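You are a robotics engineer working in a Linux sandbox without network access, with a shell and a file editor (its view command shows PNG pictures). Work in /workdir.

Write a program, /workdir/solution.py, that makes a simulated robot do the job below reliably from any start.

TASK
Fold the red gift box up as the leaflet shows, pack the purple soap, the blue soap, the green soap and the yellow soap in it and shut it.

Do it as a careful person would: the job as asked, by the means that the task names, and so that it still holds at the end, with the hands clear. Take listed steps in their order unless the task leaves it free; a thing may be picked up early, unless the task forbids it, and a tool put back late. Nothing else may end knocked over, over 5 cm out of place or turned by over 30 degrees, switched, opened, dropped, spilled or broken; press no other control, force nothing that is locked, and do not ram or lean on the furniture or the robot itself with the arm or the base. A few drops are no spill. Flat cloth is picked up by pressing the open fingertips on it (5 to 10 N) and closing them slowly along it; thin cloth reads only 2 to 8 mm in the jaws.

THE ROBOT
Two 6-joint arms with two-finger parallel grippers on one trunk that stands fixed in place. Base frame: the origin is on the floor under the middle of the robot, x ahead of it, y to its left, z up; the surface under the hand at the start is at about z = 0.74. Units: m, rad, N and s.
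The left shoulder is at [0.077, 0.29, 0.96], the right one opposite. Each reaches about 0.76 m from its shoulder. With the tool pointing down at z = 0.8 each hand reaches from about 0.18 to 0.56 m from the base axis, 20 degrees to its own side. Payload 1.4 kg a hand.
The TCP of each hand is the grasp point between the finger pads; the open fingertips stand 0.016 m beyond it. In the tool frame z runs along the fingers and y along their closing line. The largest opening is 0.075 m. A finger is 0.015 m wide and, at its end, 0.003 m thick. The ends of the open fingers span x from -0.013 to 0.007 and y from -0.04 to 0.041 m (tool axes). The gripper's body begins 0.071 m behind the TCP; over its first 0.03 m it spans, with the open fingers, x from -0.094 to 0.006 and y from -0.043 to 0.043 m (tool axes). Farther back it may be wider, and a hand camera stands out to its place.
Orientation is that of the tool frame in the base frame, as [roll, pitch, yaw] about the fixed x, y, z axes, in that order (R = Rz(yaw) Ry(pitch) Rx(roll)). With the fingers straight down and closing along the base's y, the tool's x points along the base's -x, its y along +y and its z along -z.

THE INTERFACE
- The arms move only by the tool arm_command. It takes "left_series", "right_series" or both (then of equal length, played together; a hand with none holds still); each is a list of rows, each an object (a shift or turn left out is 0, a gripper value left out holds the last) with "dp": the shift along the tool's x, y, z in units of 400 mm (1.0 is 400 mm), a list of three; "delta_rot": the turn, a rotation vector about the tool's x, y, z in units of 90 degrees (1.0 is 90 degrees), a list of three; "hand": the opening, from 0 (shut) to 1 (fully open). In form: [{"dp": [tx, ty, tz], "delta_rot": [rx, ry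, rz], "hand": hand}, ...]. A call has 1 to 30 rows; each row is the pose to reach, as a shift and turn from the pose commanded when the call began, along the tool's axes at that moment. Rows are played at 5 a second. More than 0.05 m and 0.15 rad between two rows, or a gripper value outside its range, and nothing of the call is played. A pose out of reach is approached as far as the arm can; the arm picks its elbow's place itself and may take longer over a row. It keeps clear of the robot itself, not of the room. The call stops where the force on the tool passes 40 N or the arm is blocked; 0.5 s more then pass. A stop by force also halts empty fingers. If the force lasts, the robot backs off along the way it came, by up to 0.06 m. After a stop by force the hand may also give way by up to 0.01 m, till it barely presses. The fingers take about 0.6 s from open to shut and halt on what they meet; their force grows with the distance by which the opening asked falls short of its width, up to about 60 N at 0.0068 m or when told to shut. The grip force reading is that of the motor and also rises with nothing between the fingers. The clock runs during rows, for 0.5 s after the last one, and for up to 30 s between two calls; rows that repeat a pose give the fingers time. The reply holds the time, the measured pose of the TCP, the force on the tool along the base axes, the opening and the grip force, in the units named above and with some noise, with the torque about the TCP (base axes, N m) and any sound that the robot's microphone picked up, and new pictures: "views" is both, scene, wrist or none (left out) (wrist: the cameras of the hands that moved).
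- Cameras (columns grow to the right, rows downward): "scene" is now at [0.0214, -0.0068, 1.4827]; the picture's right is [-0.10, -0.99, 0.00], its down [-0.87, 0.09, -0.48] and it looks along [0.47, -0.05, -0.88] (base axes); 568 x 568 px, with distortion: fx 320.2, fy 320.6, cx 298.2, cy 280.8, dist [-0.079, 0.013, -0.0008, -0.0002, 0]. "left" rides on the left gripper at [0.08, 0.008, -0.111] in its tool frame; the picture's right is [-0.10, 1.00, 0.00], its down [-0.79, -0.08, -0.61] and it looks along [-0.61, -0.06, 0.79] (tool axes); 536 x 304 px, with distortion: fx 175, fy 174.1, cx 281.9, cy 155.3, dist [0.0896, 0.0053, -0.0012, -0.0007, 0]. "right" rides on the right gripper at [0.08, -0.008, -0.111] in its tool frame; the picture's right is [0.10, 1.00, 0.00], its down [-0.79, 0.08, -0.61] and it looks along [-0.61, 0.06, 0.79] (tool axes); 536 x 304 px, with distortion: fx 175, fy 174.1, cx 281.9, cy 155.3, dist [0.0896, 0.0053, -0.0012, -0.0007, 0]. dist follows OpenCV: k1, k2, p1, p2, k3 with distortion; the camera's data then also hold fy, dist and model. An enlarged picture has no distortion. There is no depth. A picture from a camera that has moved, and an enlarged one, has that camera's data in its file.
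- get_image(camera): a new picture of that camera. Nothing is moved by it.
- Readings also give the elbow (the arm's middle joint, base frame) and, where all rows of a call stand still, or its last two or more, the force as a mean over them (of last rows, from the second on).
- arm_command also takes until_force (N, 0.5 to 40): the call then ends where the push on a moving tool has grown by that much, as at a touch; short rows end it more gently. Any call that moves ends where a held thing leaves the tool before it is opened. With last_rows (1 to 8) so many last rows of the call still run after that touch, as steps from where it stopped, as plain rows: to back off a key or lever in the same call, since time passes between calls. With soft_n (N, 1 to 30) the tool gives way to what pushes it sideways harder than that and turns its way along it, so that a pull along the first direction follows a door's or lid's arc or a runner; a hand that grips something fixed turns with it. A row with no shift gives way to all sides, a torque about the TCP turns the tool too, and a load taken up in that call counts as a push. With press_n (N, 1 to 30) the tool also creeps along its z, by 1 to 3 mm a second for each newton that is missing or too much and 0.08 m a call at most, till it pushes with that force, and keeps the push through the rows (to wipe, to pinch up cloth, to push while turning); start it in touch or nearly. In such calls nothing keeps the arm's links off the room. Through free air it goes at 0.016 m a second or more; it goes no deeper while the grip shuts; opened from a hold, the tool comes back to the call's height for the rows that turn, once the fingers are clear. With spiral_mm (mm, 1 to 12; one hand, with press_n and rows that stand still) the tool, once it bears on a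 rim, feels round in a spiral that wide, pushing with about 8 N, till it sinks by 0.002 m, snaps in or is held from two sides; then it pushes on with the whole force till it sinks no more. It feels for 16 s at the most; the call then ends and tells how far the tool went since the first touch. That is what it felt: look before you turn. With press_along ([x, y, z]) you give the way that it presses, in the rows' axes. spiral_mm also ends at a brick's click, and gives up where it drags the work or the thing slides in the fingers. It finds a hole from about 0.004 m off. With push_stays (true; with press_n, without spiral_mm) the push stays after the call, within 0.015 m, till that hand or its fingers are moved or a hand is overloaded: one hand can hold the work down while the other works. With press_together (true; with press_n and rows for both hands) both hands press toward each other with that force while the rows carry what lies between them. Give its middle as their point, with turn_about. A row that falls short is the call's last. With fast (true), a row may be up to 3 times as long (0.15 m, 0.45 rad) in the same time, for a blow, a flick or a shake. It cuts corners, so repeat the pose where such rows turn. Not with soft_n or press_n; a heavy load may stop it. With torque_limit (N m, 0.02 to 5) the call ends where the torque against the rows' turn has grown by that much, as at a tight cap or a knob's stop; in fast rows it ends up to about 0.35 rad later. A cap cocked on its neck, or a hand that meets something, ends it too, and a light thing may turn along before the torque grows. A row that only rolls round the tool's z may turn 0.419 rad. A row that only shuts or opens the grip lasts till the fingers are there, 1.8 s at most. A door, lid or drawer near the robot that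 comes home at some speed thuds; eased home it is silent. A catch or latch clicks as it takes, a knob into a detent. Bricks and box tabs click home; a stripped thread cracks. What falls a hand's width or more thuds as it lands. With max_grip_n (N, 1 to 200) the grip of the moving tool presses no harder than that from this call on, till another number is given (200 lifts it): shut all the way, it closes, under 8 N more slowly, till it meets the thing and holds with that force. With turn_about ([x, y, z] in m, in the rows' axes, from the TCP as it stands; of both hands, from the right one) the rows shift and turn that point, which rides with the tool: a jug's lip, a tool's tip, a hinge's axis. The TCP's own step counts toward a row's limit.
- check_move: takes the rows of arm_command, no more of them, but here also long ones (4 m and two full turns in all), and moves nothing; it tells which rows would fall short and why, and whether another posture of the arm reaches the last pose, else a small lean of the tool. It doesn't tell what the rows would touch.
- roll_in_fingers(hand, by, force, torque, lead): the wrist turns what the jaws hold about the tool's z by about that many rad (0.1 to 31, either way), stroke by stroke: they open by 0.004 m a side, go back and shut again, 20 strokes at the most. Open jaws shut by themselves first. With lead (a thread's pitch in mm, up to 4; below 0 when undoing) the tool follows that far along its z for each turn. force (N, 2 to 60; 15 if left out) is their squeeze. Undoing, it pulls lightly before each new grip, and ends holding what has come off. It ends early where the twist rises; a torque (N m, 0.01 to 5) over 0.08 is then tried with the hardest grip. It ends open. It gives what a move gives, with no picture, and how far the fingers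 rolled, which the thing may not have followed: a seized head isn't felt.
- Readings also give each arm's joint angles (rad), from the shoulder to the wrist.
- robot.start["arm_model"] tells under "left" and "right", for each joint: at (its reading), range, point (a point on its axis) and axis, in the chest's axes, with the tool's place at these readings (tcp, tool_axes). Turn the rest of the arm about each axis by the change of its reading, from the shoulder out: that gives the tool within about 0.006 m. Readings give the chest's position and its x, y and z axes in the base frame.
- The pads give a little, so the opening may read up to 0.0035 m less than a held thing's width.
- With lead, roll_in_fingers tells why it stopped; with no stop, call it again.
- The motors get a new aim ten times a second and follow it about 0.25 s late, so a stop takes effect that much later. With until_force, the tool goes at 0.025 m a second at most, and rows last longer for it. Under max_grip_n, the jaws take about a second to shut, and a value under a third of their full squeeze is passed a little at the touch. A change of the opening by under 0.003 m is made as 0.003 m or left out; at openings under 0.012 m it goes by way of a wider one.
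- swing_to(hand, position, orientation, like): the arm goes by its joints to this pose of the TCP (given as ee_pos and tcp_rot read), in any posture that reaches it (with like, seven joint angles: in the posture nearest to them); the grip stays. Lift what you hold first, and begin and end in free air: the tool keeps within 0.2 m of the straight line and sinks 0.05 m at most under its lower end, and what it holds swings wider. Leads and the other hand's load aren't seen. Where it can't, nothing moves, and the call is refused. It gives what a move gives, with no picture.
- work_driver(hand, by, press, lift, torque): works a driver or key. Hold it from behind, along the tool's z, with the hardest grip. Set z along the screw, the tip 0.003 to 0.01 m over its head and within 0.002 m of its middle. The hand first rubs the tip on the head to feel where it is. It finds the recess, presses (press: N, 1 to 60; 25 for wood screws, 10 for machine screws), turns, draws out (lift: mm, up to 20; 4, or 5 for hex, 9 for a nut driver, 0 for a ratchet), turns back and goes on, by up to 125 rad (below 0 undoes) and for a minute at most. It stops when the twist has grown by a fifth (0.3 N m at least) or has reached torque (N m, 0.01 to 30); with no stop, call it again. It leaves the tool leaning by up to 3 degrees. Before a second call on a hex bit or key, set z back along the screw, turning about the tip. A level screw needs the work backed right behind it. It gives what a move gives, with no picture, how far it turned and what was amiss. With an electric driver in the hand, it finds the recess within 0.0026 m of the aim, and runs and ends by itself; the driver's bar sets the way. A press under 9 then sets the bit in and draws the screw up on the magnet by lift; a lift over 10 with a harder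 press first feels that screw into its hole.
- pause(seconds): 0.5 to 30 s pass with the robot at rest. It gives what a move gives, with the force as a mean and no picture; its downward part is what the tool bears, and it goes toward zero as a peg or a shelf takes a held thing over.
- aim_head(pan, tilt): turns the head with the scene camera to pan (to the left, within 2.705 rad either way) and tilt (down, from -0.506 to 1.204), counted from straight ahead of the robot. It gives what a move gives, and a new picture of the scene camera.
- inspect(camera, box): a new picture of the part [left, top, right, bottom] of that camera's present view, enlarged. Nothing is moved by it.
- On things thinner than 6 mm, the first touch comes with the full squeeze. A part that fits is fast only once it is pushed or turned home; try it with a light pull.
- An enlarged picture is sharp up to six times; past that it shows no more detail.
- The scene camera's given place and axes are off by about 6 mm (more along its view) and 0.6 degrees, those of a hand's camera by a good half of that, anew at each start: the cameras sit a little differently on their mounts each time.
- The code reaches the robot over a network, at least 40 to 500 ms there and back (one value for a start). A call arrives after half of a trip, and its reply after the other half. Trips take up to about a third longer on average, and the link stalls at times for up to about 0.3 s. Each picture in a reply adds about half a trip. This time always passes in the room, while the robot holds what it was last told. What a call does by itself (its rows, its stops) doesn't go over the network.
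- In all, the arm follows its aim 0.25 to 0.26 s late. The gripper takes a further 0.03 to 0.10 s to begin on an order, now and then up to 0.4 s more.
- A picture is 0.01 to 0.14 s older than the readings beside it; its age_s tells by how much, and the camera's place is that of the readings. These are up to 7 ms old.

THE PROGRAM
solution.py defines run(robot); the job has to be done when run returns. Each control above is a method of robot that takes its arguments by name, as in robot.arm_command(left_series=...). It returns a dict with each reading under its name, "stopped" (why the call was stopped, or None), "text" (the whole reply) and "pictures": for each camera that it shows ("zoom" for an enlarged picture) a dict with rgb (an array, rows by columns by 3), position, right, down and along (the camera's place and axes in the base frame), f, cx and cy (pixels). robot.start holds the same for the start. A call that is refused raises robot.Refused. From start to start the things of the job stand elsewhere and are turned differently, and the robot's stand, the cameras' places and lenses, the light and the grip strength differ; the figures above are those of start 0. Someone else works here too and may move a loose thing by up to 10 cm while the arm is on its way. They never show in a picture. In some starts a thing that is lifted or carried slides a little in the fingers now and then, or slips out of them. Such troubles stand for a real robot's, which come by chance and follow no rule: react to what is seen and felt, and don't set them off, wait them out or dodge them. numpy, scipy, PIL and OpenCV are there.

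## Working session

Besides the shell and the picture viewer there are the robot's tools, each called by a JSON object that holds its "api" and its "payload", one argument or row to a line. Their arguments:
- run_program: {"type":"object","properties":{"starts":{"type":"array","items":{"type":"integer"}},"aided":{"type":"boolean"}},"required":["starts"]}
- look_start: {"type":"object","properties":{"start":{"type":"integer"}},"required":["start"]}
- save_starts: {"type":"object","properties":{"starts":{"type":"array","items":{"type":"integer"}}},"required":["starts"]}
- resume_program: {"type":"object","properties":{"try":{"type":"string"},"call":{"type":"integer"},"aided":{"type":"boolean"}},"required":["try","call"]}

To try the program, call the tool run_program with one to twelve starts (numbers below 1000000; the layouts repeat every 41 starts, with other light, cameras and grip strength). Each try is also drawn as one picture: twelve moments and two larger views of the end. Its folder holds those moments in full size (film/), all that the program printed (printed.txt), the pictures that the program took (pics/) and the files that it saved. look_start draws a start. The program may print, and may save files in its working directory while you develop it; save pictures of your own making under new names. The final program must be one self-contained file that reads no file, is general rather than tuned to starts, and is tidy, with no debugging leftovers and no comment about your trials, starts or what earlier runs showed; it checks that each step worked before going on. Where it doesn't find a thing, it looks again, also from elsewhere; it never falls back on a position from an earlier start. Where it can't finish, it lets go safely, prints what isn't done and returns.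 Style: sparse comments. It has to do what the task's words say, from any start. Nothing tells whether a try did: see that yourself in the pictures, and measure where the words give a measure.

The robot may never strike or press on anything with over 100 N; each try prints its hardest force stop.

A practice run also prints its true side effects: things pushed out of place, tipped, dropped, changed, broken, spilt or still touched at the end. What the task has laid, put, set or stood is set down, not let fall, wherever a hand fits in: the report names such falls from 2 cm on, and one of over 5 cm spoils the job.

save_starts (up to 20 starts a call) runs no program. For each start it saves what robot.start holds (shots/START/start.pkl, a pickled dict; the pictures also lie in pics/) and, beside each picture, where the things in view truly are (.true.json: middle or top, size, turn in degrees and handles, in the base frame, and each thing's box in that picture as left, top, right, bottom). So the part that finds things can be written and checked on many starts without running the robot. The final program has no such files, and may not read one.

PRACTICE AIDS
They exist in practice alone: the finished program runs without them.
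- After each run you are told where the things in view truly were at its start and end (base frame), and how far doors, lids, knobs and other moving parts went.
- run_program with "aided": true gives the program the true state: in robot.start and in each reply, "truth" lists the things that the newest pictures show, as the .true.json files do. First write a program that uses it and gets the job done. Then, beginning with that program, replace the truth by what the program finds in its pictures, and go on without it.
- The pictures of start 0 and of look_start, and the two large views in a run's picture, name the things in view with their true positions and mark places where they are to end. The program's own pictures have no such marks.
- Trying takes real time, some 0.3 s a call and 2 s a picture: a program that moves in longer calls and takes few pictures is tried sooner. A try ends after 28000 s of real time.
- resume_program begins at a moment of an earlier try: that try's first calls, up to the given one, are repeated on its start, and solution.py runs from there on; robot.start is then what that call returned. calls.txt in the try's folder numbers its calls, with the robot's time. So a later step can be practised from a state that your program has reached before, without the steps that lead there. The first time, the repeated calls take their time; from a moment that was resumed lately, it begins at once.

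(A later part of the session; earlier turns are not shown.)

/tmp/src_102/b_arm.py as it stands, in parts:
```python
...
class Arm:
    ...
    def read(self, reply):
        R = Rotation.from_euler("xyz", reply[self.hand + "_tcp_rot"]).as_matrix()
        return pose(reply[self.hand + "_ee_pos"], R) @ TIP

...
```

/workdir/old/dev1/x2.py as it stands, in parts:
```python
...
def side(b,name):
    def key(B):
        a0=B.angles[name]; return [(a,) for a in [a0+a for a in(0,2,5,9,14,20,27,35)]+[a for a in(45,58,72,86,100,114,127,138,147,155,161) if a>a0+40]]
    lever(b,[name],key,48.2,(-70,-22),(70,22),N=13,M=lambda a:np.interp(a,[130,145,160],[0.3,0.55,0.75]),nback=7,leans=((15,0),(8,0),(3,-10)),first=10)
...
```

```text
cal10 cal10 plan pkR(5) soapgone pkL(4) pkL(7) dra dra dra side+L=86 side-R=84 fe+L=78 tow fe-R=79 tow frontL=43,4,9 rollL !299:slip !302:slip prs !312:click, click=90,80,89 be-R=99 tow be+R=89 wing+L=21 wing+L=99 tow wing-R=91 tow flapR=61 lidR=32,1 backR=0,37 plan pkR(4) soapgone plan backR=23,46 boxmoved !585:stop PKL(121) PKL(4) PKL(2) tow PKL(1) soapgone soapgone soapgone PKL(2) shutR=88,93,86 DONE | n=682 clock=1244 t=2149

start 161: the program ran to its end; ended at 2498 s after 1139 calls; force stops 9, the hardest at 45 N; side effects: none; picture: runs/102_start161/film.png
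truly, at the start (base frame, m): red gift box middle [0.268, -0.132, 0.741], turned 125.0 degrees; soap middle [0.475, 0.085, 0.75], turned 145.0 degrees; red gift box inside top [0.266, -0.133, 0.743], turned 125.0 degrees; soap middle [0.554, -0.024, 0.75], turned 77.0 degrees; soap middle [0.462, 0.225, 0.75], turned 39.0 degrees; soap middle [0.544, 0.157, 0.75], turned 65.0 degrees; red gift box front wall middle [0.358, -0.068, 0.741], turned to -0.0 degrees (shut 90.0, open 0.0); red gift box wall top middle [0.38, -0.052, 0.741], turned to -0.0 degrees (shut 90.0, open 0.0); red gift box left side middle [0.335, -0.227, 0.741], turned to 0.0 degrees (shut 90.0, open 0.0); red gift box left front ear middle [0.426, -0.161, 0.741], turned to -0.0 degrees (shut 90.0, open 0.0); red gift box inner wall middle [0.402, -0.037, 0.741], turned to 0.0 degrees (shut 90.0, open 0.0); red gift box right side middle [0.201, -0.038, 0.741], turned to 0.0 degrees (shut 90.0, open 0.0); red gift box right front ear middle [0.292, 0.027, 0.741], turned to -0.0 degrees (shut 90.0, open 0.0); red gift box back wall middle [0.177, -0.197, 0.741], turned to -0.0 degrees (shut 90.0, open 0.0); gift box leaflet middle [0.432, -0.326, 0.875], turned -135.0 degrees; red gift box left back ear middle [0.245, -0.29, 0.741], turned to 0.0 degrees (shut 90.0, open 0.0)
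truly, at the end (base frame, m): soap middle [0.493, 0.13, 0.753], turned -32.0 degrees; gift box leaflet middle [0.432, -0.326, 0.875], turned -135.0 degrees; red gift box right side middle [0.4, 0.234, 0.766], turned to 89.6 degrees (shut 90.0, open 0.0); red gift box right lid wing middle [0.403, 0.228, 0.768], turned to 92.8 degrees (shut 90.0, open 0.0); red gift box right back ear middle [0.38, 0.15, 0.766], turned to 92.6 degrees (shut 90.0, open 0.0); red gift box wall top middle [0.522, 0.257, 0.79], turned to 81.9 degrees (shut 90.0, open 0.0); red gift box lid middle [0.475, 0.181, 0.786], turned to 93.3 degrees (shut 90.0, open 0.0); red gift box inner wall middle [0.52, 0.254, 0.767], turned to 97.1 degrees (shut 90.0, open 0.0); red gift box lid flap middle [0.518, 0.25, 0.764], turned to 86.8 degrees (shut 90.0, open 0.0); red gift box front wall middle [0.524, 0.26, 0.766], turned to 89.5 degrees (shut 90.0, open 0.0); red gift box back wall middle [0.432, 0.112, 0.766], turned to 88.9 degrees (shut 90.0, open 0.0); red gift box left lid wing middle [0.549, 0.138, 0.768], turned to 92.4 degrees (shut 90.0, open 0.0); red gift box left side middle [0.556, 0.138, 0.766], turned to 89.6 degrees (shut 90.0, open 0.0)
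truly, parts that move: red gift box front wall turns from 90 (shut) to 0 (open) degrees: -0 at the start, -0.2 to 91 on the way, 89.5 at the end; red gift box wall top turns from 90 (shut) to 0 (open) degrees: -0 at the start, -0 to 90.2 on the way, 81.9 at the end; red gift box left side turns from 90 (shut) to 0 (open) degrees: 0 at the start, 0 to 161 on the way, 89.6 at the end; red gift box left front ear turns from 90 (shut) to 0 (open) degrees: -0 at the start, -78.3 to 159.9 on the way, 89.6 at the end; red gift box inner wall turns from 90 (shut) to 0 (open) degrees: 0 at the start, -0.2 to 121.5 on the way, 97.1 at the end; red gift box right side turns from 90 (shut) to 0 (open) degrees: 0 at the start, 0 to 161.4 on the way, 89.6 at the end; red gift box right front ear turns from 90 (shut) to 0 (open) degrees: -0 at the start, -77.3 to 142.5 on the way, 89.6 at the end; red gift box back wall turns from 90 (shut) to 0 (open) degrees: -0 at the start, -1.7 to 91.4 on the way, 88.9 at the end
cal7 cal10 plan pkL(15) pkL(10) !91:slip pkL(176) pkL(2) pkL(3) dra dra dra side+L=11 side+L=16 side+L=89 side-R=90 fe+L=74 tow tow plan fe-R=85 VIS[fe+72/60] tow frontL=43,3,8 tow VIS[inner7/17] rollL prs !410:slip prs !423:stop prs !433:stop prs !444:slip prs !454:stop prs=48,51,66 VIS[rim51/40] tow VIS[rim50/40] tow VIS[fe+91/82] tow VIS[fe+91/79] tow VIS[fe+92/78] rollL !506:stop=48,49,65 VIS[rim49/38] rollL prs prs !544:stop prs prs !560:slip prs !570:stop prs=48,51,65 VIS[rim51/40] rollL prs prs !615:stop prs prs !631:slip prs !641:stop prs=48,51,66 VIS[rim51/40] rollL prs !679:click, click=89,79,88 VIS[rim79/90] be+L=100 be-R=101 tow wing+L=63 wing+L=94 wing-R=93 flapR=61 lidR=32,0 backR !906:stop=0,34 plan pkL(4) pkL(6) pkL(29) pkL(10) tow backR=25,41 PKL(9) PKL(6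) PKL(4) PKL(9) PKL(4) tow shutR=48,54,56 tow shutR=50,57,56 tow shutR=52,55,57 tow shutR=52,55,47 VIS[be+104/89] shutR=89,104,86 VIS[lid104/93 be+103/93] DONE | n=1138 clock=2492 t=3751

start 162: the program ran to its end; ended at 901 s after 515 calls; force stops 0; side effects: none; picture: runs/102_start162/film.png
truly, at the start (base frame, m): red gift box middle [0.354, 0.14, 0.741], turned -178.0 degrees; soap middle [0.391, 0.539, 0.75], turned 174.0 degrees; red gift box inside top [0.354, 0.138, 0.743], turned -178.0 degrees; soap middle [0.294, 0.355, 0.75], turned -171.0 degrees; soap middle [0.481, 0.601, 0.75], turned 103.0 degrees; soap middle [0.485, 0.432, 0.75], turned 85.0 degrees; red gift box right back ear middle [0.243, 0.025, 0.741], turned to 0.0 degrees (shut 90.0, open 0.0); red gift box right side middle [0.239, 0.135, 0.741], turned to 0.0 degrees (shut 90.0, open 0.0); red gift box back wall middle [0.359, 0.029, 0.741], turned to -0.0 degrees (shut 90.0, open 0.0); red gift box right lid wing middle [0.257, -0.084, 0.741], turned to 0.0 degrees (shut 90.0, open 0.0); red gift box lid middle [0.363, -0.076, 0.741], turned to 0.0 degrees (shut 90.0, open 0.0); red gift box inner wall middle [0.348, 0.305, 0.741], turned to 0.0 degrees (shut 90.0, open 0.0); red gift box right front ear middle [0.235, 0.248, 0.741], turned to -0.0 degrees (shut 90.0, open 0.0); red gift box left back ear middle [0.474, 0.034, 0.741], turned to 0.0 degrees (shut 90.0, open 0.0); red gift box wall top middle [0.349, 0.278, 0.741], turned to -0.0 degrees (shut 90.0, open 0.0); red gift box front wall middle [0.35, 0.25, 0.741], turned to -0.0 degrees (shut 90.0, open 0.0)
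truly, at the end (base frame, m): red gift box inside top [0.406, 0.048, 0.743], turned 179.0 degrees; soap middle [0.444, 0.078, 0.753], turned 179.0 degrees; red gift box wall top middle [0.407, 0.134, 0.79], turned to 86.9 degrees (shut 90.0, open 0.0); red gift box front wall middle [0.407, 0.137, 0.766], turned to 89.4 degrees (shut 90.0, open 0.0); red gift box inner wall middle [0.407, 0.13, 0.766], turned to 92.2 degrees (shut 90.0, open 0.0); red gift box lid flap middle [0.407, 0.125, 0.763], turned to 85.4 degrees (shut 90.0, open 0.0); red gift box right side middle [0.314, 0.052, 0.766], turned to 89.6 degrees (shut 90.0, open 0.0); red gift box right back ear middle [0.34, -0.032, 0.766], turned to 90.2 degrees (shut 90.0, open 0.0); red gift box right lid wing middle [0.318, 0.047, 0.767], turned to 88.3 degrees (shut 90.0, open 0.0); red gift box lid middle [0.406, 0.043, 0.786], turned to 94.3 degrees (shut 90.0, open 0.0); red gift box back wall middle [0.404, -0.037, 0.766], turned to 88.0 degrees (shut 90.0, open 0.0); red gift box left side middle [0.497, 0.048, 0.766], turned to 89.6 degrees (shut 90.0, open 0.0); red gift box left lid wing middle [0.493, 0.044, 0.767], turned to 88.5 degrees (shut 90.0, open 0.0)
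truly, parts that move: red gift box right back ear turns from 90 (shut) to 0 (open) degrees: 0 at the start, -73.5 to 172 on the way, 90.2 at the end; red gift box right side turns from 90 (shut) to 0 (open) degrees: 0 at the start, 0 to 160.2 on the way, 89.6 at the end; red gift box back wall turns from 90 (shut) to 0 (open) degrees: -0 at the start, -0.3 to 89.1 on the way, 88 at the end; red gift box right lid wing turns from 90 (shut) to 0 (open) degrees: 0 at the start, -0.1 to 172 on the way, 88.3 at the end; red gift box lid turns from 90 (shut) to 0 (open) degrees: 0 at the start, -0.1 to 94.3 on the way, 94.3 at the end; red gift box inner wall turns from 90 (shut) to 0 (open) degrees: 0 at the start, -0.2 to 121.3 on the way, 92.2 at the end; red gift box right front ear turns from 90 (shut) to 0 (open) degrees: -0 at the start, -73.5 to 149.2 on the way, 89.6 at the end; red gift box left back ear turns from 90 (shut) to 0 (open) degrees: 0 at the start, -77.3 to 172 on the way, 89.4 at the end
cal10 cal10 plan pkL(10) dra side+R=83 tow side-R=84 fe+L=70 tow fe-R=82 tow frontL !218:slip=40,7,16 rollL !253:slip prs !262:click, click=93,84,92 be+R=87 be-R=89 tow wing+L=89 wing-R=90 flapR=60 lidR=21,0 backR=19,43 PKL(2) PKL(4) PKL(2) PKL(2) shutR=87,96,86 DONE | n=514 clock=897 t=1757

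start 163: the program ran to its end; ended at 1613 s after 782 calls; force stops 4, the hardest at 43 N; side effects: none; picture: runs/102_start163/film.png
truly, at the start (base frame, m): red gift box middle [0.29, -0.204, 0.741], turned 105.0 degrees; soap middle [0.519, -0.014, 0.75], turned 46.0 degrees; red gift box inside top [0.288, -0.205, 0.743], turned 105.0 degrees; soap middle [0.523, 0.127, 0.75], turned 41.0 degrees; soap middle [0.567, -0.103, 0.75], turned 103.0 degrees; soap middle [0.667, 0.062, 0.75], turned 76.0 degrees; red gift box left side middle [0.32, -0.316, 0.741], turned to 0.0 degrees (shut 90.0, open 0.0); red gift box left front ear middle [0.429, -0.286, 0.741], turned to -0.0 degrees (shut 90.0, open 0.0); gift box leaflet middle [0.467, -0.432, 0.875], turned -135.0 degrees; red gift box front wall middle [0.397, -0.175, 0.741], turned to -0.0 degrees (shut 90.0, open 0.0); red gift box wall top middle [0.423, -0.168, 0.741], turned to -0.0 degrees (shut 90.0, open 0.0); red gift box inner wall middle [0.449, -0.161, 0.741], turned to -0.0 degrees (shut 90.0, open 0.0); red gift box left back ear middle [0.214, -0.345, 0.741], turned to 0.0 degrees (shut 90.0, open 0.0); red gift box back wall middle [0.183, -0.233, 0.741], turned to -0.0 degrees (shut 90.0, open 0.0); red gift box right side middle [0.259, -0.093, 0.741], turned to 0.0 degrees (shut 90.0, open 0.0); red gift box right front ear middle [0.368, -0.063, 0.741], turned to -0.0 degrees (shut 90.0, open 0.0)
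truly, at the end (base frame, m): soap middle [0.535, -0.065, 0.753], turned -35.0 degrees; gift box leaflet middle [0.467, -0.432, 0.875], turned -135.0 degrees; red gift box back wall middle [0.472, -0.08, 0.766], turned to 87.9 degrees (shut 90.0, open 0.0); red gift box right back ear middle [0.42, -0.042, 0.766], turned to 89.8 degrees (shut 90.0, open 0.0)
truly, parts that move: red gift box left side turns from 90 (shut) to 0 (open) degrees: 0 at the start, 0 to 159.8 on the way, 89.6 at the end; red gift box left front ear turns from 90 (shut) to 0 (open) degrees: -0 at the start, -71.2 to 156.8 on the way, 89.6 at the end; red gift box front wall turns from 90 (shut) to 0 (open) degrees: -0 at the start, -0.2 to 91 on the way, 89.4 at the end; red gift box wall top turns from 90 (shut) to 0 (open) degrees: -0 at the start, -0.2 to 96.5 on the way, 88.1 at the end; red gift box inner wall turns from 90 (shut) to 0 (open) degrees: -0 at the start, -0 to 108.3 on the way, 91 at the end; red gift box left back ear turns from 90 (shut) to 0 (open) degrees: 0 at the start, -74.3 to 172 on the way, 90.1 at the end; red gift box back wall turns from 90 (shut) to 0 (open) degrees: -0 at the start, -0.4 to 87.9 on the way, 87.9 at the end; red gift box right side turns from 90 (shut) to 0 (open) degrees: 0 at the start, 0 to 160.5 on the way, 89.6 at the end
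cal8 cal10 plan pkL(1) soapgone soapgone soapgone soapgone pkR(7) pkL(3) !123:stop pkR(56) soapgone !139:stop pkR(44) soapgone !155:stop pkR(56) !164:stop pkR(63) soapgone dra dra dra side+L=6 side+L=89 side-R=86 fe+L=80 tow fe-R=81 tow frontL !359:slip=41,4,10 rollL prs prs prs prs !425:click, click=90,78,88 tow be+R=89 be-R=98 tow wing+L=4 wing+L=67 wing+L=93 tow wing-R=92 tow flapR=60 lidR=33,0 plan draw(50) draw(22) draw(20) pkL(7) pkL(1) backR=18,39 PKL(3) PKL(4) PKL(3) PKL(11) PKR(9) shutR=87,91,86 DONE | n=781 clock=1607 t=2567

start 184: the program ran to its end; ended at 1305 s after 639 calls; force stops 1, the hardest at 40 N; side effects: none; picture: runs/102_start184/film.png
truly, at the start (base frame, m): red gift box middle [0.36, -0.154, 0.741], turned 136.0 degrees; soap middle [0.739, -0.047, 0.75], turned -151.0 degrees; red gift box inside top [0.359, -0.155, 0.743], turned 136.0 degrees; soap middle [0.542, 0.161, 0.75], turned -145.0 degrees; soap middle [0.571, 0.033, 0.75], turned 53.0 degrees; soap middle [0.637, 0.126, 0.75], turned 63.0 degrees; red gift box back wall middle [0.283, -0.234, 0.741], turned to -0.0 degrees (shut 90.0, open 0.0); red gift box left side middle [0.444, -0.234, 0.741], turned to 0.0 degrees (shut 90.0, open 0.0); red gift box front wall middle [0.437, -0.074, 0.741], turned to -0.0 degrees (shut 90.0, open 0.0); red gift box right side middle [0.277, -0.074, 0.741], turned to 0.0 degrees (shut 90.0, open 0.0); red gift box wall top middle [0.456, -0.055, 0.741], turned to -0.0 degrees (shut 90.0, open 0.0); red gift box left back ear middle [0.367, -0.314, 0.741], turned to 0.0 degrees (shut 90.0, open 0.0); red gift box right back ear middle [0.201, -0.154, 0.741], turned to 0.0 degrees (shut 90.0, open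 0.0); red gift box left front ear middle [0.521, -0.153, 0.741], turned to -0.0 degrees (shut 90.0, open 0.0); red gift box right front ear middle [0.355, 0.007, 0.741], turned to -0.0 degrees (shut 90.0, open 0.0); red gift box inner wall middle [0.475, -0.035, 0.741], turned to 0.0 degrees (shut 90.0, open 0.0)
truly, at the end (base frame, m): red gift box middle [0.678, 0.069, 0.741], turned 132.0 degrees; soap middle [0.739, -0.047, 0.75], turned -151.0 degrees; red gift box inside top [0.677, 0.068, 0.743], turned 132.0 degrees; soap middle [0.668, 0.117, 0.753], turned 133.0 degrees; soap middle [0.676, 0.013, 0.753], turned -47.0 degrees; soap middle [0.724, 0.055, 0.753], turned -46.0 degrees; gift box leaflet middle [0.553, -0.354, 0.875], turned -135.0 degrees; red gift box lid flap middle [0.518, -0.078, 0.908], turned to 58.1 degrees (shut 90.0, open 0.0); red gift box lid middle [0.546, -0.052, 0.823], turned to 37.7 degrees (shut 90.0, open 0.0)
truly, parts that move: red gift box back wall turns from 90 (shut) to 0 (open) degrees: -0 at the start, -0.3 to 53.1 on the way, 17.5 at the end; red gift box left side turns from 90 (shut) to 0 (open) degrees: 0 at the start, 0 to 159.8 on the way, 88.9 at the end; red gift box front wall turns from 90 (shut) to 0 (open) degrees: -0 at the start, -0.2 to 90.8 on the way, 89.5 at the end; red gift box right side turns from 90 (shut) to 0 (open) degrees: 0 at the start, 0 to 147.5 on the way, 91.6 at the end; red gift box wall top turns from 90 (shut) to 0 (open) degrees: -0 at the start, -0 to 87.2 on the way, 79.2 at the end; red gift box left back ear turns from 90 (shut) to 0 (open) degrees: 0 at the start, -73.7 to 172 on the way, 90.6 at the end; red gift box right back ear turns from 90 (shut) to 0 (open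) degrees: 0 at the start, -30.7 to 172 on the way, 96.8 at the end; red gift box left front ear turns from 90 (shut) to 0 (open) degrees: -0 at the start, -73.8 to 164.8 on the way, 89.6 at the end
cal9 cal10 plan pkL(3) pkL(8) draw(83) pkL(6) side+L !118:stop=9 side+L=86 side-R=85 fe+L=74 tow fe-R=86 frontL=44,3,8 rollL !273:slip !276:slip prs !287:click, click=91,77,87 be-R=90 tow be+R=98 wing+L=5 wing+L=19 wing+L=93 wing-R=90 flapR=58 lidR=33,0 backR=17,42 boxmoved !513:stop PKL(102) PKL(3) PKL(1) PKL(3) tow tow tow tow tow tow tow tow tow tow tow tow tow tow tow tow dra tow tow dra FAILED the soaps are not all in the box | n=638 clock=1301 t=2141

start 188: the program ran to its end; ended at 1540 s after 830 calls; force stops 1, the hardest at 40 N; side effects: none; picture: runs/102_start188/film.png
truly, at the start (base frame, m): red gift box middle [0.293, -0.25, 0.741], turned 117.0 degrees; soap middle [0.547, -0.167, 0.75], turned -103.0 degrees; red gift box inside top [0.291, -0.251, 0.743], turned 117.0 degrees; soap middle [0.651, 0.073, 0.75], turned 74.0 degrees; soap middle [0.447, 0.067, 0.75], turned -61.0 degrees; soap middle [0.505, -0.054, 0.75], turned 24.0 degrees; red gift box front wall middle [0.391, -0.199, 0.741], turned to -0.0 degrees (shut 90.0, open 0.0); red gift box wall top middle [0.416, -0.187, 0.741], turned to -0.0 degrees (shut 90.0, open 0.0); red gift box inner wall middle [0.439, -0.174, 0.741], turned to 0.0 degrees (shut 90.0, open 0.0); red gift box right front ear middle [0.34, -0.096, 0.741], turned to -0.0 degrees (shut 90.0, open 0.0); red gift box right side middle [0.24, -0.147, 0.741], turned to 0.0 degrees (shut 90.0, open 0.0); red gift box left front ear middle [0.446, -0.301, 0.741], turned to -0.0 degrees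 (shut 90.0, open 0.0); red gift box left side middle [0.346, -0.353, 0.741], turned to 0.0 degrees (shut 90.0, open 0.0); red gift box back wall middle [0.194, -0.3, 0.741], turned to -0.0 degrees (shut 90.0, open 0.0); gift box leaflet middle [0.434, -0.467, 0.875], turned -137.0 degrees; red gift box left back ear middle [0.247, -0.403, 0.741], turned to 0.0 degrees (shut 90.0, open 0.0)
truly, at the end (base frame, m): red gift box middle [0.593, 0.026, 0.741], turned 179.0 degrees; soap middle [0.55, 0.051, 0.753], turned 179.0 degrees; red gift box inside top [0.593, 0.024, 0.743], turned 179.0 degrees; soap middle [0.63, -0.017, 0.753], turned 179.0 degrees; soap middle [0.63, 0.049, 0.753], turned -3.0 degrees; soap middle [0.557, -0.011, 0.753], turned 180.0 degrees; gift box leaflet middle [0.435, -0.467, 0.875], turned -137.0 degrees; red gift box right lid wing middle [0.503, -0.175, 0.809], turned to 90.9 degrees (shut 90.0, open 0.0); red gift box right front ear middle [0.531, 0.11, 0.766], turned to 89.6 degrees (shut 90.0, open 0.0); red gift box lid flap middle [0.588, -0.258, 0.842], turned to 58.9 degrees (shut 90.0, open 0.0); red gift box wall top middle [0.594, 0.109, 0.79], turned to 85.2 degrees (shut 90.0, open 0.0); red gift box front wall middle [0.594, 0.113, 0.766], turned to 89.4 degrees (shut 90.0, open 0.0); red gift box inner wall middle [0.594, 0.105, 0.766], turned to 93.9 degrees (shut 90.0, open 0.0); red gift box right side middle [0.501, 0.027, 0.766], turned to 88.9 degrees (shut 90.0, open 0.0)
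truly, parts that move: red gift box front wall turns from 90 (shut) to 0 (open) degrees: -0 at the start, -0.2 to 90.7 on the way, 89.4 at the end; red gift box wall top turns from 90 (shut) to 0 (open) degrees: -0 at the start, -0.1 to 86.8 on the way, 85.2 at the end; red gift box inner wall turns from 90 (shut) to 0 (open) degrees: 0 at the start, -0.3 to 121.6 on the way, 93.9 at the end; red gift box right front ear turns from 90 (shut) to 0 (open) degrees: -0 at the start, -75.6 to 143.1 on the way, 89.6 at the end; red gift box right side turns from 90 (shut) to 0 (open) degrees: 0 at the start, 0 to 160.4 on the way, 88.9 at the end; red gift box left front ear turns from 90 (shut) to 0 (open) degrees: -0 at the start, -77.2 to 163.4 on the way, 89.6 at the end; red gift box left side turns from 90 (shut) to 0 (open) degrees: 0 at the start, 0 to 160.7 on the way, 89 at the end; red gift box back wall turns from 90 (shut) to 0 (open) degrees: -0 at the start, -0.3 to 68.3 on the way, 20.1 at the end
cal10 cal10 plan pkL(5) pkR(6) soapgone soapgone pkL(1) draw(83) pkL(11) pkL(4) dra dra dra side+L=1 side+L=8 side+L=10 side+L=9 side+L=85 side-R !338:stop=6 side-R=85 fe+L=73 tow fe-R=84 tow plan frontL !442:slip=43,4,8 rollL !480:slip !483:slip !484:slip prs !492:click, click=90,79,89 be-R=94 tow be+R=89 wing+L=20 wing+L=91 wing-R=90 flapR=58 lidR=5,18 backR !681:the right fore !682:the right fore !683:the right fore !684:the right fore !685:the right fore !686:the right fore !689:the right fore=19,6 PKL(2) PKL(2) PKL(14) tow draw(82) draw(29) tow tow tow tow tow tow tow tow tow draw(30) PKL(4) plan plan plan plan plan plan FAILED there is no way to fold the shut | n=829 clock=1506 t=2593

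start 190: the program ran to its end; ended at 1547 s after 672 calls; force stops 4, the hardest at 40 N; side effects: none; picture: runs/102_start190/film.png
truly, at the start (base frame, m): red gift box middle [0.345, 0.168, 0.741], turned 169.0 degrees; soap middle [0.288, 0.456, 0.75], turned -57.0 degrees; red gift box inside top [0.345, 0.166, 0.743], turned 169.0 degrees; soap middle [0.395, 0.471, 0.75], turned 144.0 degrees; soap middle [0.395, 0.575, 0.75], turned -58.0 degrees; soap middle [0.527, 0.494, 0.75], turned -169.0 degrees; red gift box back wall middle [0.325, 0.059, 0.741], turned to -0.0 degrees (shut 90.0, open 0.0); red gift box lid middle [0.305, -0.045, 0.741], turned to 0.0 degrees (shut 90.0, open 0.0); red gift box right lid wing middle [0.201, -0.028, 0.741], turned to 0.0 degrees (shut 90.0, open 0.0); red gift box right back ear middle [0.211, 0.081, 0.741], turned to 0.0 degrees (shut 90.0, open 0.0); red gift box left lid wing middle [0.408, -0.068, 0.741], turned to 0.0 degrees (shut 90.0, open 0.0); red gift box lid flap middle [0.286, -0.144, 0.741], turned to 0.0 degrees (shut 90.0, open 0.0); red gift box left back ear middle [0.438, 0.038, 0.741], turned to 0.0 degrees (shut 90.0, open 0.0); red gift box right side middle [0.231, 0.189, 0.741], turned to 0.0 degrees (shut 90.0, open 0.0); red gift box left side middle [0.459, 0.146, 0.741], turned to 0.0 degrees (shut 90.0, open 0.0); red gift box front wall middle [0.366, 0.276, 0.741], turned to -0.0 degrees (shut 90.0, open 0.0)
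truly, at the end (base frame, m): red gift box inside top [0.391, 0.044, 0.743], turned 179.0 degrees; soap middle [0.35, 0.01, 0.753], turned 179.0 degrees; red gift box wall top middle [0.392, 0.129, 0.79], turned to 87.7 degrees (shut 90.0, open 0.0); red gift box front wall middle [0.392, 0.132, 0.766], turned to 89.4 degrees (shut 90.0, open 0.0); red gift box inner wall middle [0.392, 0.125, 0.766], turned to 91.4 degrees (shut 90.0, open 0.0); red gift box lid flap middle [0.392, 0.121, 0.765], turned to 85.7 degrees (shut 90.0, open 0.0); red gift box right side middle [0.299, 0.047, 0.766], turned to 89.6 degrees (shut 90.0, open 0.0); red gift box right back ear middle [0.325, -0.037, 0.766], turned to 90.0 degrees (shut 90.0, open 0.0); red gift box right lid wing middle [0.305, 0.042, 0.769], turned to 93.5 degrees (shut 90.0, open 0.0); red gift box lid middle [0.391, 0.038, 0.787], turned to 94.0 degrees (shut 90.0, open 0.0); red gift box back wall middle [0.39, -0.042, 0.766], turned to 87.5 degrees (shut 90.0, open 0.0); gift box leaflet middle [0.636, 0.125, 0.875], turned -90.0 degrees; red gift box left side middle [0.483, 0.044, 0.766], turned to 89.6 degrees (shut 90.0, open 0.0); red gift box left lid wing middle [0.477, 0.04, 0.769], turned to 91.9 degrees (shut 90.0, open 0.0)
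truly, parts that move: red gift box back wall turns from 90 (shut) to 0 (open) degrees: -0 at the start, -0.4 to 88.8 on the way, 87.5 at the end; red gift box lid turns from 90 (shut) to 0 (open) degrees: 0 at the start, -0.1 to 94 on the way, 94 at the end; red gift box right lid wing turns from 90 (shut) to 0 (open) degrees: 0 at the start, -0.1 to 172 on the way, 93.5 at the end; red gift box right back ear turns from 90 (shut) to 0 (open) degrees: 0 at the start, -77.8 to 172 on the way, 90 at the end; red gift box left lid wing turns from 90 (shut) to 0 (open) degrees: 0 at the start, 0 to 172 on the way, 91.9 at the end; red gift box lid flap turns from 90 (shut) to 0 (open) degrees: 0 at the start, 0 to 126.1 on the way, 85.7 at the end; red gift box left back ear turns from 90 (shut) to 0 (open) degrees: 0 at the start, -76.3 to 172 on the way, 91.6 at the end; red gift box right side turns from 90 (shut) to 0 (open) degrees: 0 at the start, 0 to 160.8 on the way, 89.6 at the end
cal10 cal10 plan dra side+R !78:stop=1 plan plan side+R !93:stop=1 plan pkL(7) pkL(6) side+R=17 side+L !164:stop=17 side+L=89 tow side-R=90 fe+L=79 tow fe-L=82 tow frontL !292:stop=1,2,5 frontL=40,6,15 rollL prs !341:click, click=90,79,88 VIS[rim79/89] be+R=92 be-R=92 tow wing+L=0 wing+L=4 wing+L=94 wing-R=93 flapR=68 lidR=0,0 lidR=1,0 lidR=13,0 lidR=29,1 backR=19,42 PKL(2) PKL(1) PKL(4) PKL(2) shutR=87,96,86 DONE | n=671 clock=1543 t=2811

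start 192: the program ran to its end; ended at 1230 s after 707 calls; force stops 2, the hardest at 40 N; side effects: none; picture: runs/102_start192/film.png
truly, at the start (base frame, m): red gift box middle [0.316, -0.11, 0.741], turned 126.0 degrees; soap middle [0.412, 0.124, 0.75], turned 33.0 degrees; red gift box inside top [0.315, -0.111, 0.743], turned 126.0 degrees; soap middle [0.502, 0.093, 0.75], turned -163.0 degrees; soap middle [0.599, -0.066, 0.75], turned 39.0 degrees; soap middle [0.609, 0.148, 0.75], turned 68.0 degrees; red gift box right front ear middle [0.338, 0.049, 0.741], turned to -0.0 degrees (shut 90.0, open 0.0); red gift box right side middle [0.247, -0.017, 0.741], turned to 0.0 degrees (shut 90.0, open 0.0); red gift box back wall middle [0.227, -0.176, 0.741], turned to -0.0 degrees (shut 90.0, open 0.0); red gift box front wall middle [0.405, -0.045, 0.741], turned to -0.0 degrees (shut 90.0, open 0.0); red gift box left side middle [0.385, -0.204, 0.741], turned to 0.0 degrees (shut 90.0, open 0.0); red gift box wall top middle [0.427, -0.029, 0.741], turned to -0.0 degrees (shut 90.0, open 0.0); red gift box inner wall middle [0.449, -0.013, 0.741], turned to 0.0 degrees (shut 90.0, open 0.0); red gift box right back ear middle [0.159, -0.083, 0.741], turned to 0.0 degrees (shut 90.0, open 0.0); red gift box left back ear middle [0.296, -0.269, 0.741], turned to 0.0 degrees (shut 90.0, open 0.0); red gift box left front ear middle [0.475, -0.137, 0.741], turned to -0.0 degrees (shut 90.0, open 0.0)
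truly, at the end (base frame, m): red gift box middle [0.497, 0.128, 0.741], turned 151.0 degrees; soap middle [0.474, 0.17, 0.753], turned 151.0 degrees; red gift box inside top [0.496, 0.126, 0.743], turned 151.0 degrees; soap middle [0.544, 0.133, 0.753], turned 153.0 degrees; soap middle [0.511, 0.073, 0.753], turned -31.0 degrees; soap middle [0.442, 0.116, 0.753], turned -29.0 degrees; gift box leaflet middle [0.448, -0.379, 0.875], turned -137.0 degrees; red gift box right side middle [0.417, 0.173, 0.766], turned to 89.6 degrees (shut 90.0, open 0.0); red gift box right lid wing middle [0.42, 0.167, 0.768], turned to 91.0 degrees (shut 90.0, open 0.0)
truly, parts that move: red gift box right front ear turns from 90 (shut) to 0 (open) degrees: -0 at the start, -78.9 to 157 on the way, 89.6 at the end; red gift box right side turns from 90 (shut) to 0 (open) degrees: 0 at the start, -0.1 to 161.2 on the way, 89.6 at the end; red gift box back wall turns from 90 (shut) to 0 (open) degrees: -0 at the start, -0.3 to 88.1 on the way, 88.1 at the end; red gift box front wall turns from 90 (shut) to 0 (open) degrees: -0 at the start, -0.2 to 91.1 on the way, 89.4 at the end; red gift box left side turns from 90 (shut) to 0 (open) degrees: 0 at the start, 0 to 160.8 on the way, 89.6 at the end; red gift box wall top turns from 90 (shut) to 0 (open) degrees: -0 at the start, -0 to 89.1 on the way, 84.9 at the end; red gift box inner wall turns from 90 (shut) to 0 (open) degrees: 0 at the start, 0 to 130.7 on the way, 94.2 at the end; red gift box right back ear turns from 90 (shut) to 0 (open) degrees: 0 at the start, -78.9 to 172 on the way, 91.3 at the end
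cal10 cal10 plan pkL(4) pkR(1) pkL(7) pkL(3) side+L=2 side+L=20 side+L=87 side-R !205:stop=8 side-R=86 fe+L=81 tow fe-R=82 tow frontL=42,4,9 rollL !340:stop=45,27,48 rollL prs !367:slip !375:click, click=89,78,88 VIS[rim78/88] be-R=99 tow be+R=92 wing+L=17 wing+L=92 wing-R=90 flapR=57 lidR=31,1 plan pkL(1) pkL(2) backR=20,43 PKL(2) PKL(155) PKL(4) boxmoved !661:stop PKL(212) PKL(1) PKL(6) shutR=88,99,86 DONE | n=706 clock=1225 t=2149

start 195: the program ran to its end; ended at 1326 s after 662 calls; force stops 1, the hardest at 40 N; side effects: none; picture: runs/102_start195/film.png
truly, at the start (base frame, m): red gift box middle [0.375, -0.128, 0.741], turned 114.0 degrees; soap middle [0.576, 0.084, 0.75], turned 24.0 degrees; red gift box inside top [0.374, -0.129, 0.743], turned 114.0 degrees; soap middle [0.643, 0.202, 0.75], turned -55.0 degrees; soap middle [0.709, -0.008, 0.75], turned 96.0 degrees; soap middle [0.634, 0.04, 0.75], turned 44.0 degrees; red gift box back wall middle [0.275, -0.174, 0.741], turned to -0.0 degrees (shut 90.0, open 0.0); red gift box left side middle [0.423, -0.233, 0.741], turned to 0.0 degrees (shut 90.0, open 0.0); red gift box left back ear middle [0.323, -0.279, 0.741], turned to 0.0 degrees (shut 90.0, open 0.0); red gift box right side middle [0.328, -0.023, 0.741], turned to 0.0 degrees (shut 90.0, open 0.0); red gift box right front ear middle [0.43, 0.024, 0.741], turned to -0.0 degrees (shut 90.0, open 0.0); red gift box front wall middle [0.476, -0.082, 0.741], turned to -0.0 degrees (shut 90.0, open 0.0); red gift box right back ear middle [0.227, -0.069, 0.741], turned to 0.0 degrees (shut 90.0, open 0.0); red gift box lid middle [0.179, -0.218, 0.741], turned to 0.0 degrees (shut 90.0, open 0.0);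 red gift box left front ear middle [0.526, -0.187, 0.741], turned to -0.0 degrees (shut 90.0, open 0.0); red gift box left lid wing middle [0.219, -0.315, 0.741], turned to 0.0 degrees (shut 90.0, open 0.0)
truly, at the end (base frame, m): red gift box middle [0.627, 0.057, 0.741], turned 169.0 degrees; soap middle [0.674, 0.074, 0.753], turned -9.0 degrees; red gift box inside top [0.627, 0.055, 0.743], turned 169.0 degrees; soap middle [0.656, 0.01, 0.753], turned -9.0 degrees; soap middle [0.604, 0.088, 0.753], turned 169.0 degrees; soap middle [0.574, 0.022, 0.753], turned -16.0 degrees
truly, parts that move: red gift box back wall turns from 90 (shut) to 0 (open) degrees: -0 at the start, -0.7 to 69.3 on the way, 25.6 at the end; red gift box left side turns from 90 (shut) to 0 (open) degrees: 0 at the start, 0 to 160.4 on the way, 89.1 at the end; red gift box left back ear turns from 90 (shut) to 0 (open) degrees: 0 at the start, -75.9 to 172 on the way, 94.2 at the end; red gift box right side turns from 90 (shut) to 0 (open) degrees: 0 at the start, -0.1 to 160.7 on the way, 91.6 at the end; red gift box right front ear turns from 90 (shut) to 0 (open) degrees: -0 at the start, -75.4 to 154.8 on the way, 89.6 at the end; red gift box front wall turns from 90 (shut) to 0 (open) degrees: -0 at the start, -0.2 to 90.7 on the way, 89.5 at the end; red gift box right back ear turns from 90 (shut) to 0 (open) degrees: 0 at the start, -75.4 to 172 on the way, 90.3 at the end; red gift box lid turns from 90 (shut) to 0 (open) degrees: 0 at the start, -0.2 to 93.8 on the way, 40.4 at the end
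cal9 cal10 plan pkR(9) draw(81) draw(49) pkL(6) pkL(4) side+L !131:stop=10 side+L=83 side-R=85 fe+L=80 tow fe-R=82 tow frontL=38,7,17 rollL !283:slip prs !289:slip !292:slip !301:click, click=90,77,87 be-R=95 tow be+R=92 wing+L=1 wing+L=17 wing+L=17 wing+L=101 wing-R=91 flapR=63 lidR=32,0 backR=25,45 PKL(3) soapgone PKL(1) PKL(15) PKL(14) tow tow tow tow tow tow tow tow tow tow tow tow tow FAILED the soaps are not all in the box | n=661 clock=1322 t=2188

start 197: the program ran to its end; ended at 1161 s after 576 calls; force stops 2, the hardest at 40 N; side effects: none; picture: runs/102_start197/film.png
truly, at the start (base frame, m): red gift box middle [0.377, -0.098, 0.741], turned 122.0 degrees; soap middle [0.528, 0.18, 0.75], turned 12.0 degrees; red gift box inside top [0.376, -0.099, 0.743], turned 122.0 degrees; soap middle [0.57, 0.274, 0.75], turned 31.0 degrees; soap middle [0.635, 0.024, 0.75], turned -4.0 degrees; soap middle [0.741, 0.133, 0.75], turned -136.0 degrees; red gift box back wall middle [0.284, -0.158, 0.741], turned to -0.0 degrees (shut 90.0, open 0.0); red gift box right back ear middle [0.222, -0.06, 0.741], turned to 0.0 degrees (shut 90.0, open 0.0); red gift box right side middle [0.315, -0.001, 0.741], turned to 0.0 degrees (shut 90.0, open 0.0); red gift box left back ear middle [0.346, -0.255, 0.741], turned to 0.0 degrees (shut 90.0, open 0.0); red gift box left side middle [0.439, -0.196, 0.741], turned to 0.0 degrees (shut 90.0, open 0.0); red gift box lid middle [0.195, -0.214, 0.741], turned to 0.0 degrees (shut 90.0, open 0.0); red gift box front wall middle [0.471, -0.039, 0.741], turned to -0.0 degrees (shut 90.0, open 0.0); red gift box right lid wing middle [0.135, -0.127, 0.741], turned to 0.0 degrees (shut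 90.0, open 0.0); red gift box left lid wing middle [0.249, -0.305, 0.741], turned to 0.0 degrees (shut 90.0, open 0.0); red gift box right front ear middle [0.41, 0.06, 0.741], turned to -0.0 degrees (shut 90.0, open 0.0)
truly, at the end (base frame, m): red gift box middle [0.595, 0.107, 0.741], turned 153.0 degrees; soap middle [0.542, 0.089, 0.753], turned -30.0 degrees; soap middle [0.611, 0.054, 0.753], turned -27.0 degrees; soap middle [0.573, 0.147, 0.753], turned -27.0 degrees; soap middle [0.645, 0.11, 0.753], turned 154.0 degrees; gift box leaflet middle [0.526, -0.313, 0.875], turned -135.0 degrees
truly, parts that move: red gift box back wall turns from 90 (shut) to 0 (open) degrees: -0 at the start, -1.9 to 88 on the way, 87.5 at the end; red gift box right back ear turns from 90 (shut) to 0 (open) degrees: 0 at the start, -29.9 to 172 on the way, 89.9 at the end; red gift box right side turns from 90 (shut) to 0 (open) degrees: 0 at the start, 0 to 147.2 on the way, 89.6 at the end; red gift box left back ear turns from 90 (shut) to 0 (open) degrees: 0 at the start, -67.8 to 172 on the way, 90.3 at the end; red gift box left side turns from 90 (shut) to 0 (open) degrees: 0 at the start, 0 to 158.6 on the way, 89 at the end; red gift box lid turns from 90 (shut) to 0 (open) degrees: 0 at the start, -0.4 to 94.3 on the way, 94.1 at the end; red gift box front wall turns from 90 (shut) to 0 (open) degrees: -0 at the start, -0.2 to 90.8 on the way, 89.4 at the end; red gift box right lid wing turns from 90 (shut) to 0 (open) degrees: 0 at the start, -0.1 to 172 on the way, 91 at the end
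cal9 cal9 plan pkL(3) draw(76) pkL(8) pkL(3) pkL(3) dra side+L !135:stop=10 side+L=86 VIS[be+-26/-14] tow side-R=85 fe+L=76 tow fe-R=81 tow frontL=40,6,13 tow rollL !304:slip !305:slip !307:slip prs !317:click, click=90,83,92 be+R=90 be-R=90 tow wing+L=93 tow wing-R=92 flapR=66 lidR=36,0 backR !486:stop=0,33 plan plan backR=24,48 PKL(2) PKL(2) PKL(4) tow PKL(6) shutR=88,96,86 DONE | n=575 clock=1155 t=2060
```

```bash
cd /workdir; cat dev/prise_stats.py | head -30; cat dev/lg.sh dev/soaplog.sh
```

```text
import re,sys,glob
for f in sorted(sum([glob.glob(f'/workdir/runs/{r}*/log.txt') for r in sys.argv[1:]],[])):
    L=open(f).read().split('\n'); pos=''
    for i,l in enumerate(L):
        m=re.match(r'  box \d+ (\S+)',l)
        if m: pos=m[1]
        m=re.match(r'  job (side.|wing.|flap) (\w+) z \[(.*?)\] x \[(.*?)\].* from ([0-5])$',l)
        if not m: continue
        seg=[]
        for x in L[i+1:]:
            if x.startswith('  box'): break
            seg.append(re.sub(' +',' ',x))
        g=lambda row:[x for x in seg if re.match(r' \d+ %d '%row,x)]
        def ef(x): return re.search(r'e\[(.*?)\]',x)[1].replace(' ',',')+' F'+re.search(r'F\[(.*?)\]',x)[1].replace(' ',',')
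        r24=g(24); t=[re.search(r'true (\S+)',x) for x in g(31)]; t=[x[1] for x in t if x]
        print(f.split('start')[1][:3],m[1][0]+m[1][-1],m[2][0],pos.ljust(11),'z'+','.join('%.1f'%float(v) for v in m[3].split()[:2]),'x'+'%.0f'%float(m[4].split()[m[1]!='flap']),
              'n%d'%len(g(4)),*(['6:'+re.search(r'e\[(.*?)\]',g(6)[0])[1].split()[2],'t'+re.search(r' t(-?\d+)',g(6)[0])[1],'14:'+ef(g(14)[0]),re.search(r'w\d+ g\d+',r24[0])[0]] if r24 else []),'=>',*t)
#!/bin/bash
# dev/lg.sh RUN FROM TO : condensed log between call numbers
awk -v a=$2 -v b=$3 '{n=0; if ($1 ~ /^[0-9]+$/) n=$1; else if ($1=="CK"||$1=="box"||$1=="!") n=$2; if (n>0) cur=n} cur>=a && cur<=b' /workdir/runs/$1*/log.txt | grep -v "^## VIS" | sed 's/ x\[0 0 0\]//; s/ L\[0 0 0\]//; s/ t=[0-9]* clock=[0-9]*//; s/^ *//; s/  */ /g; s/ t-\?[01]\b//g; s/ d \[ \?-\?[01]\. -\?[01]\.\]//; s/(the readings.*//; s/front [0-9/]* rim [0-9/]* inner [0-9/]* side+ [0-9/]* fe+ [89][0-9/]* //' | cut -c1-${4:-190}
#!/bin/bash
# dev/soaplog.sh RUN FROMCK N
sed -n "/^CK $2 /,\$p" /workdir/runs/$1/log.txt | grep -v "^  box.*moved \[ *-*[01]\. *-*[01]\.\]\|^     off \|^     [0-9]\|^CK\|^plan\|## VIS" | sed 's/  */ /g; s/front [0-9/]* rim.*//; s/(the readings.*//; s/; the commanded.*//' | cut -c1-120 | head -$3
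```

```bash
cd /workdir; cat > dev/tries.py <<'E'
import re,sys,glob,collections
for r in sys.argv[1:]:
    C=collections.defaultdict(list)
    for f in sorted(glob.glob(f'/workdir/runs/{r}_*/printed.txt')):
        t=open(f).read().split('\n')[0] if False else ' '.join(l for l in open(f) if l.startswith('cal'))
        n=collections.Counter(re.findall(r'(?<![\[\w])(side[+-]|fe[+-]|front|roll|be[+-]|wing[+-]|flap|lid|back|shut)[LR]',t))
        for k,v in n.items(): C[k].append(v)
    print(r,' '.join('%s %s'%(k,''.join(map(str,v))) for k,v in C.items()))
E
python dev/tries.py 093 099 100 102
```

```text
093 side+ 1111111212 side- 1111111111 fe+ 1311111111 fe- 111111111 front 211111111 roll 219119219 be- 1111111 be+ 1111111 wing+ 142221 wing- 111111 flap 111111 lid 111211 back 1113 shut 5111
099 side+ 1112111131 side- 1111111111 fe+ 2111121111 fe- 121111111 front 231111111 roll 525111111 be- 151111111 be+ 131111111 wing+ 221311221 wing- 121111111 flap 11111111 lid 11112111 back 12111121 shut 61221
100 side+ 12111115111 side- 11111111111 fe+ 1111111111 fe- 1111111111 front 1111111111 roll 1111111112 be- 111111121 be+ 111111111 wing+ 121191342 wing- 11111171 flap 11111111 lid 11111111 back 1121111 shut 111111
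102 side+ 121312255322 side- 111111121211 fe+ 111111111111 fe- 111111111111 front 111111112111 roll 111511111211 be+ 111111111111 be- 111111111111 wing+ 262213323241 wing- 111111111111 flap 311111111111 lid 131111114111 back 122211111112 shut 141511111
```

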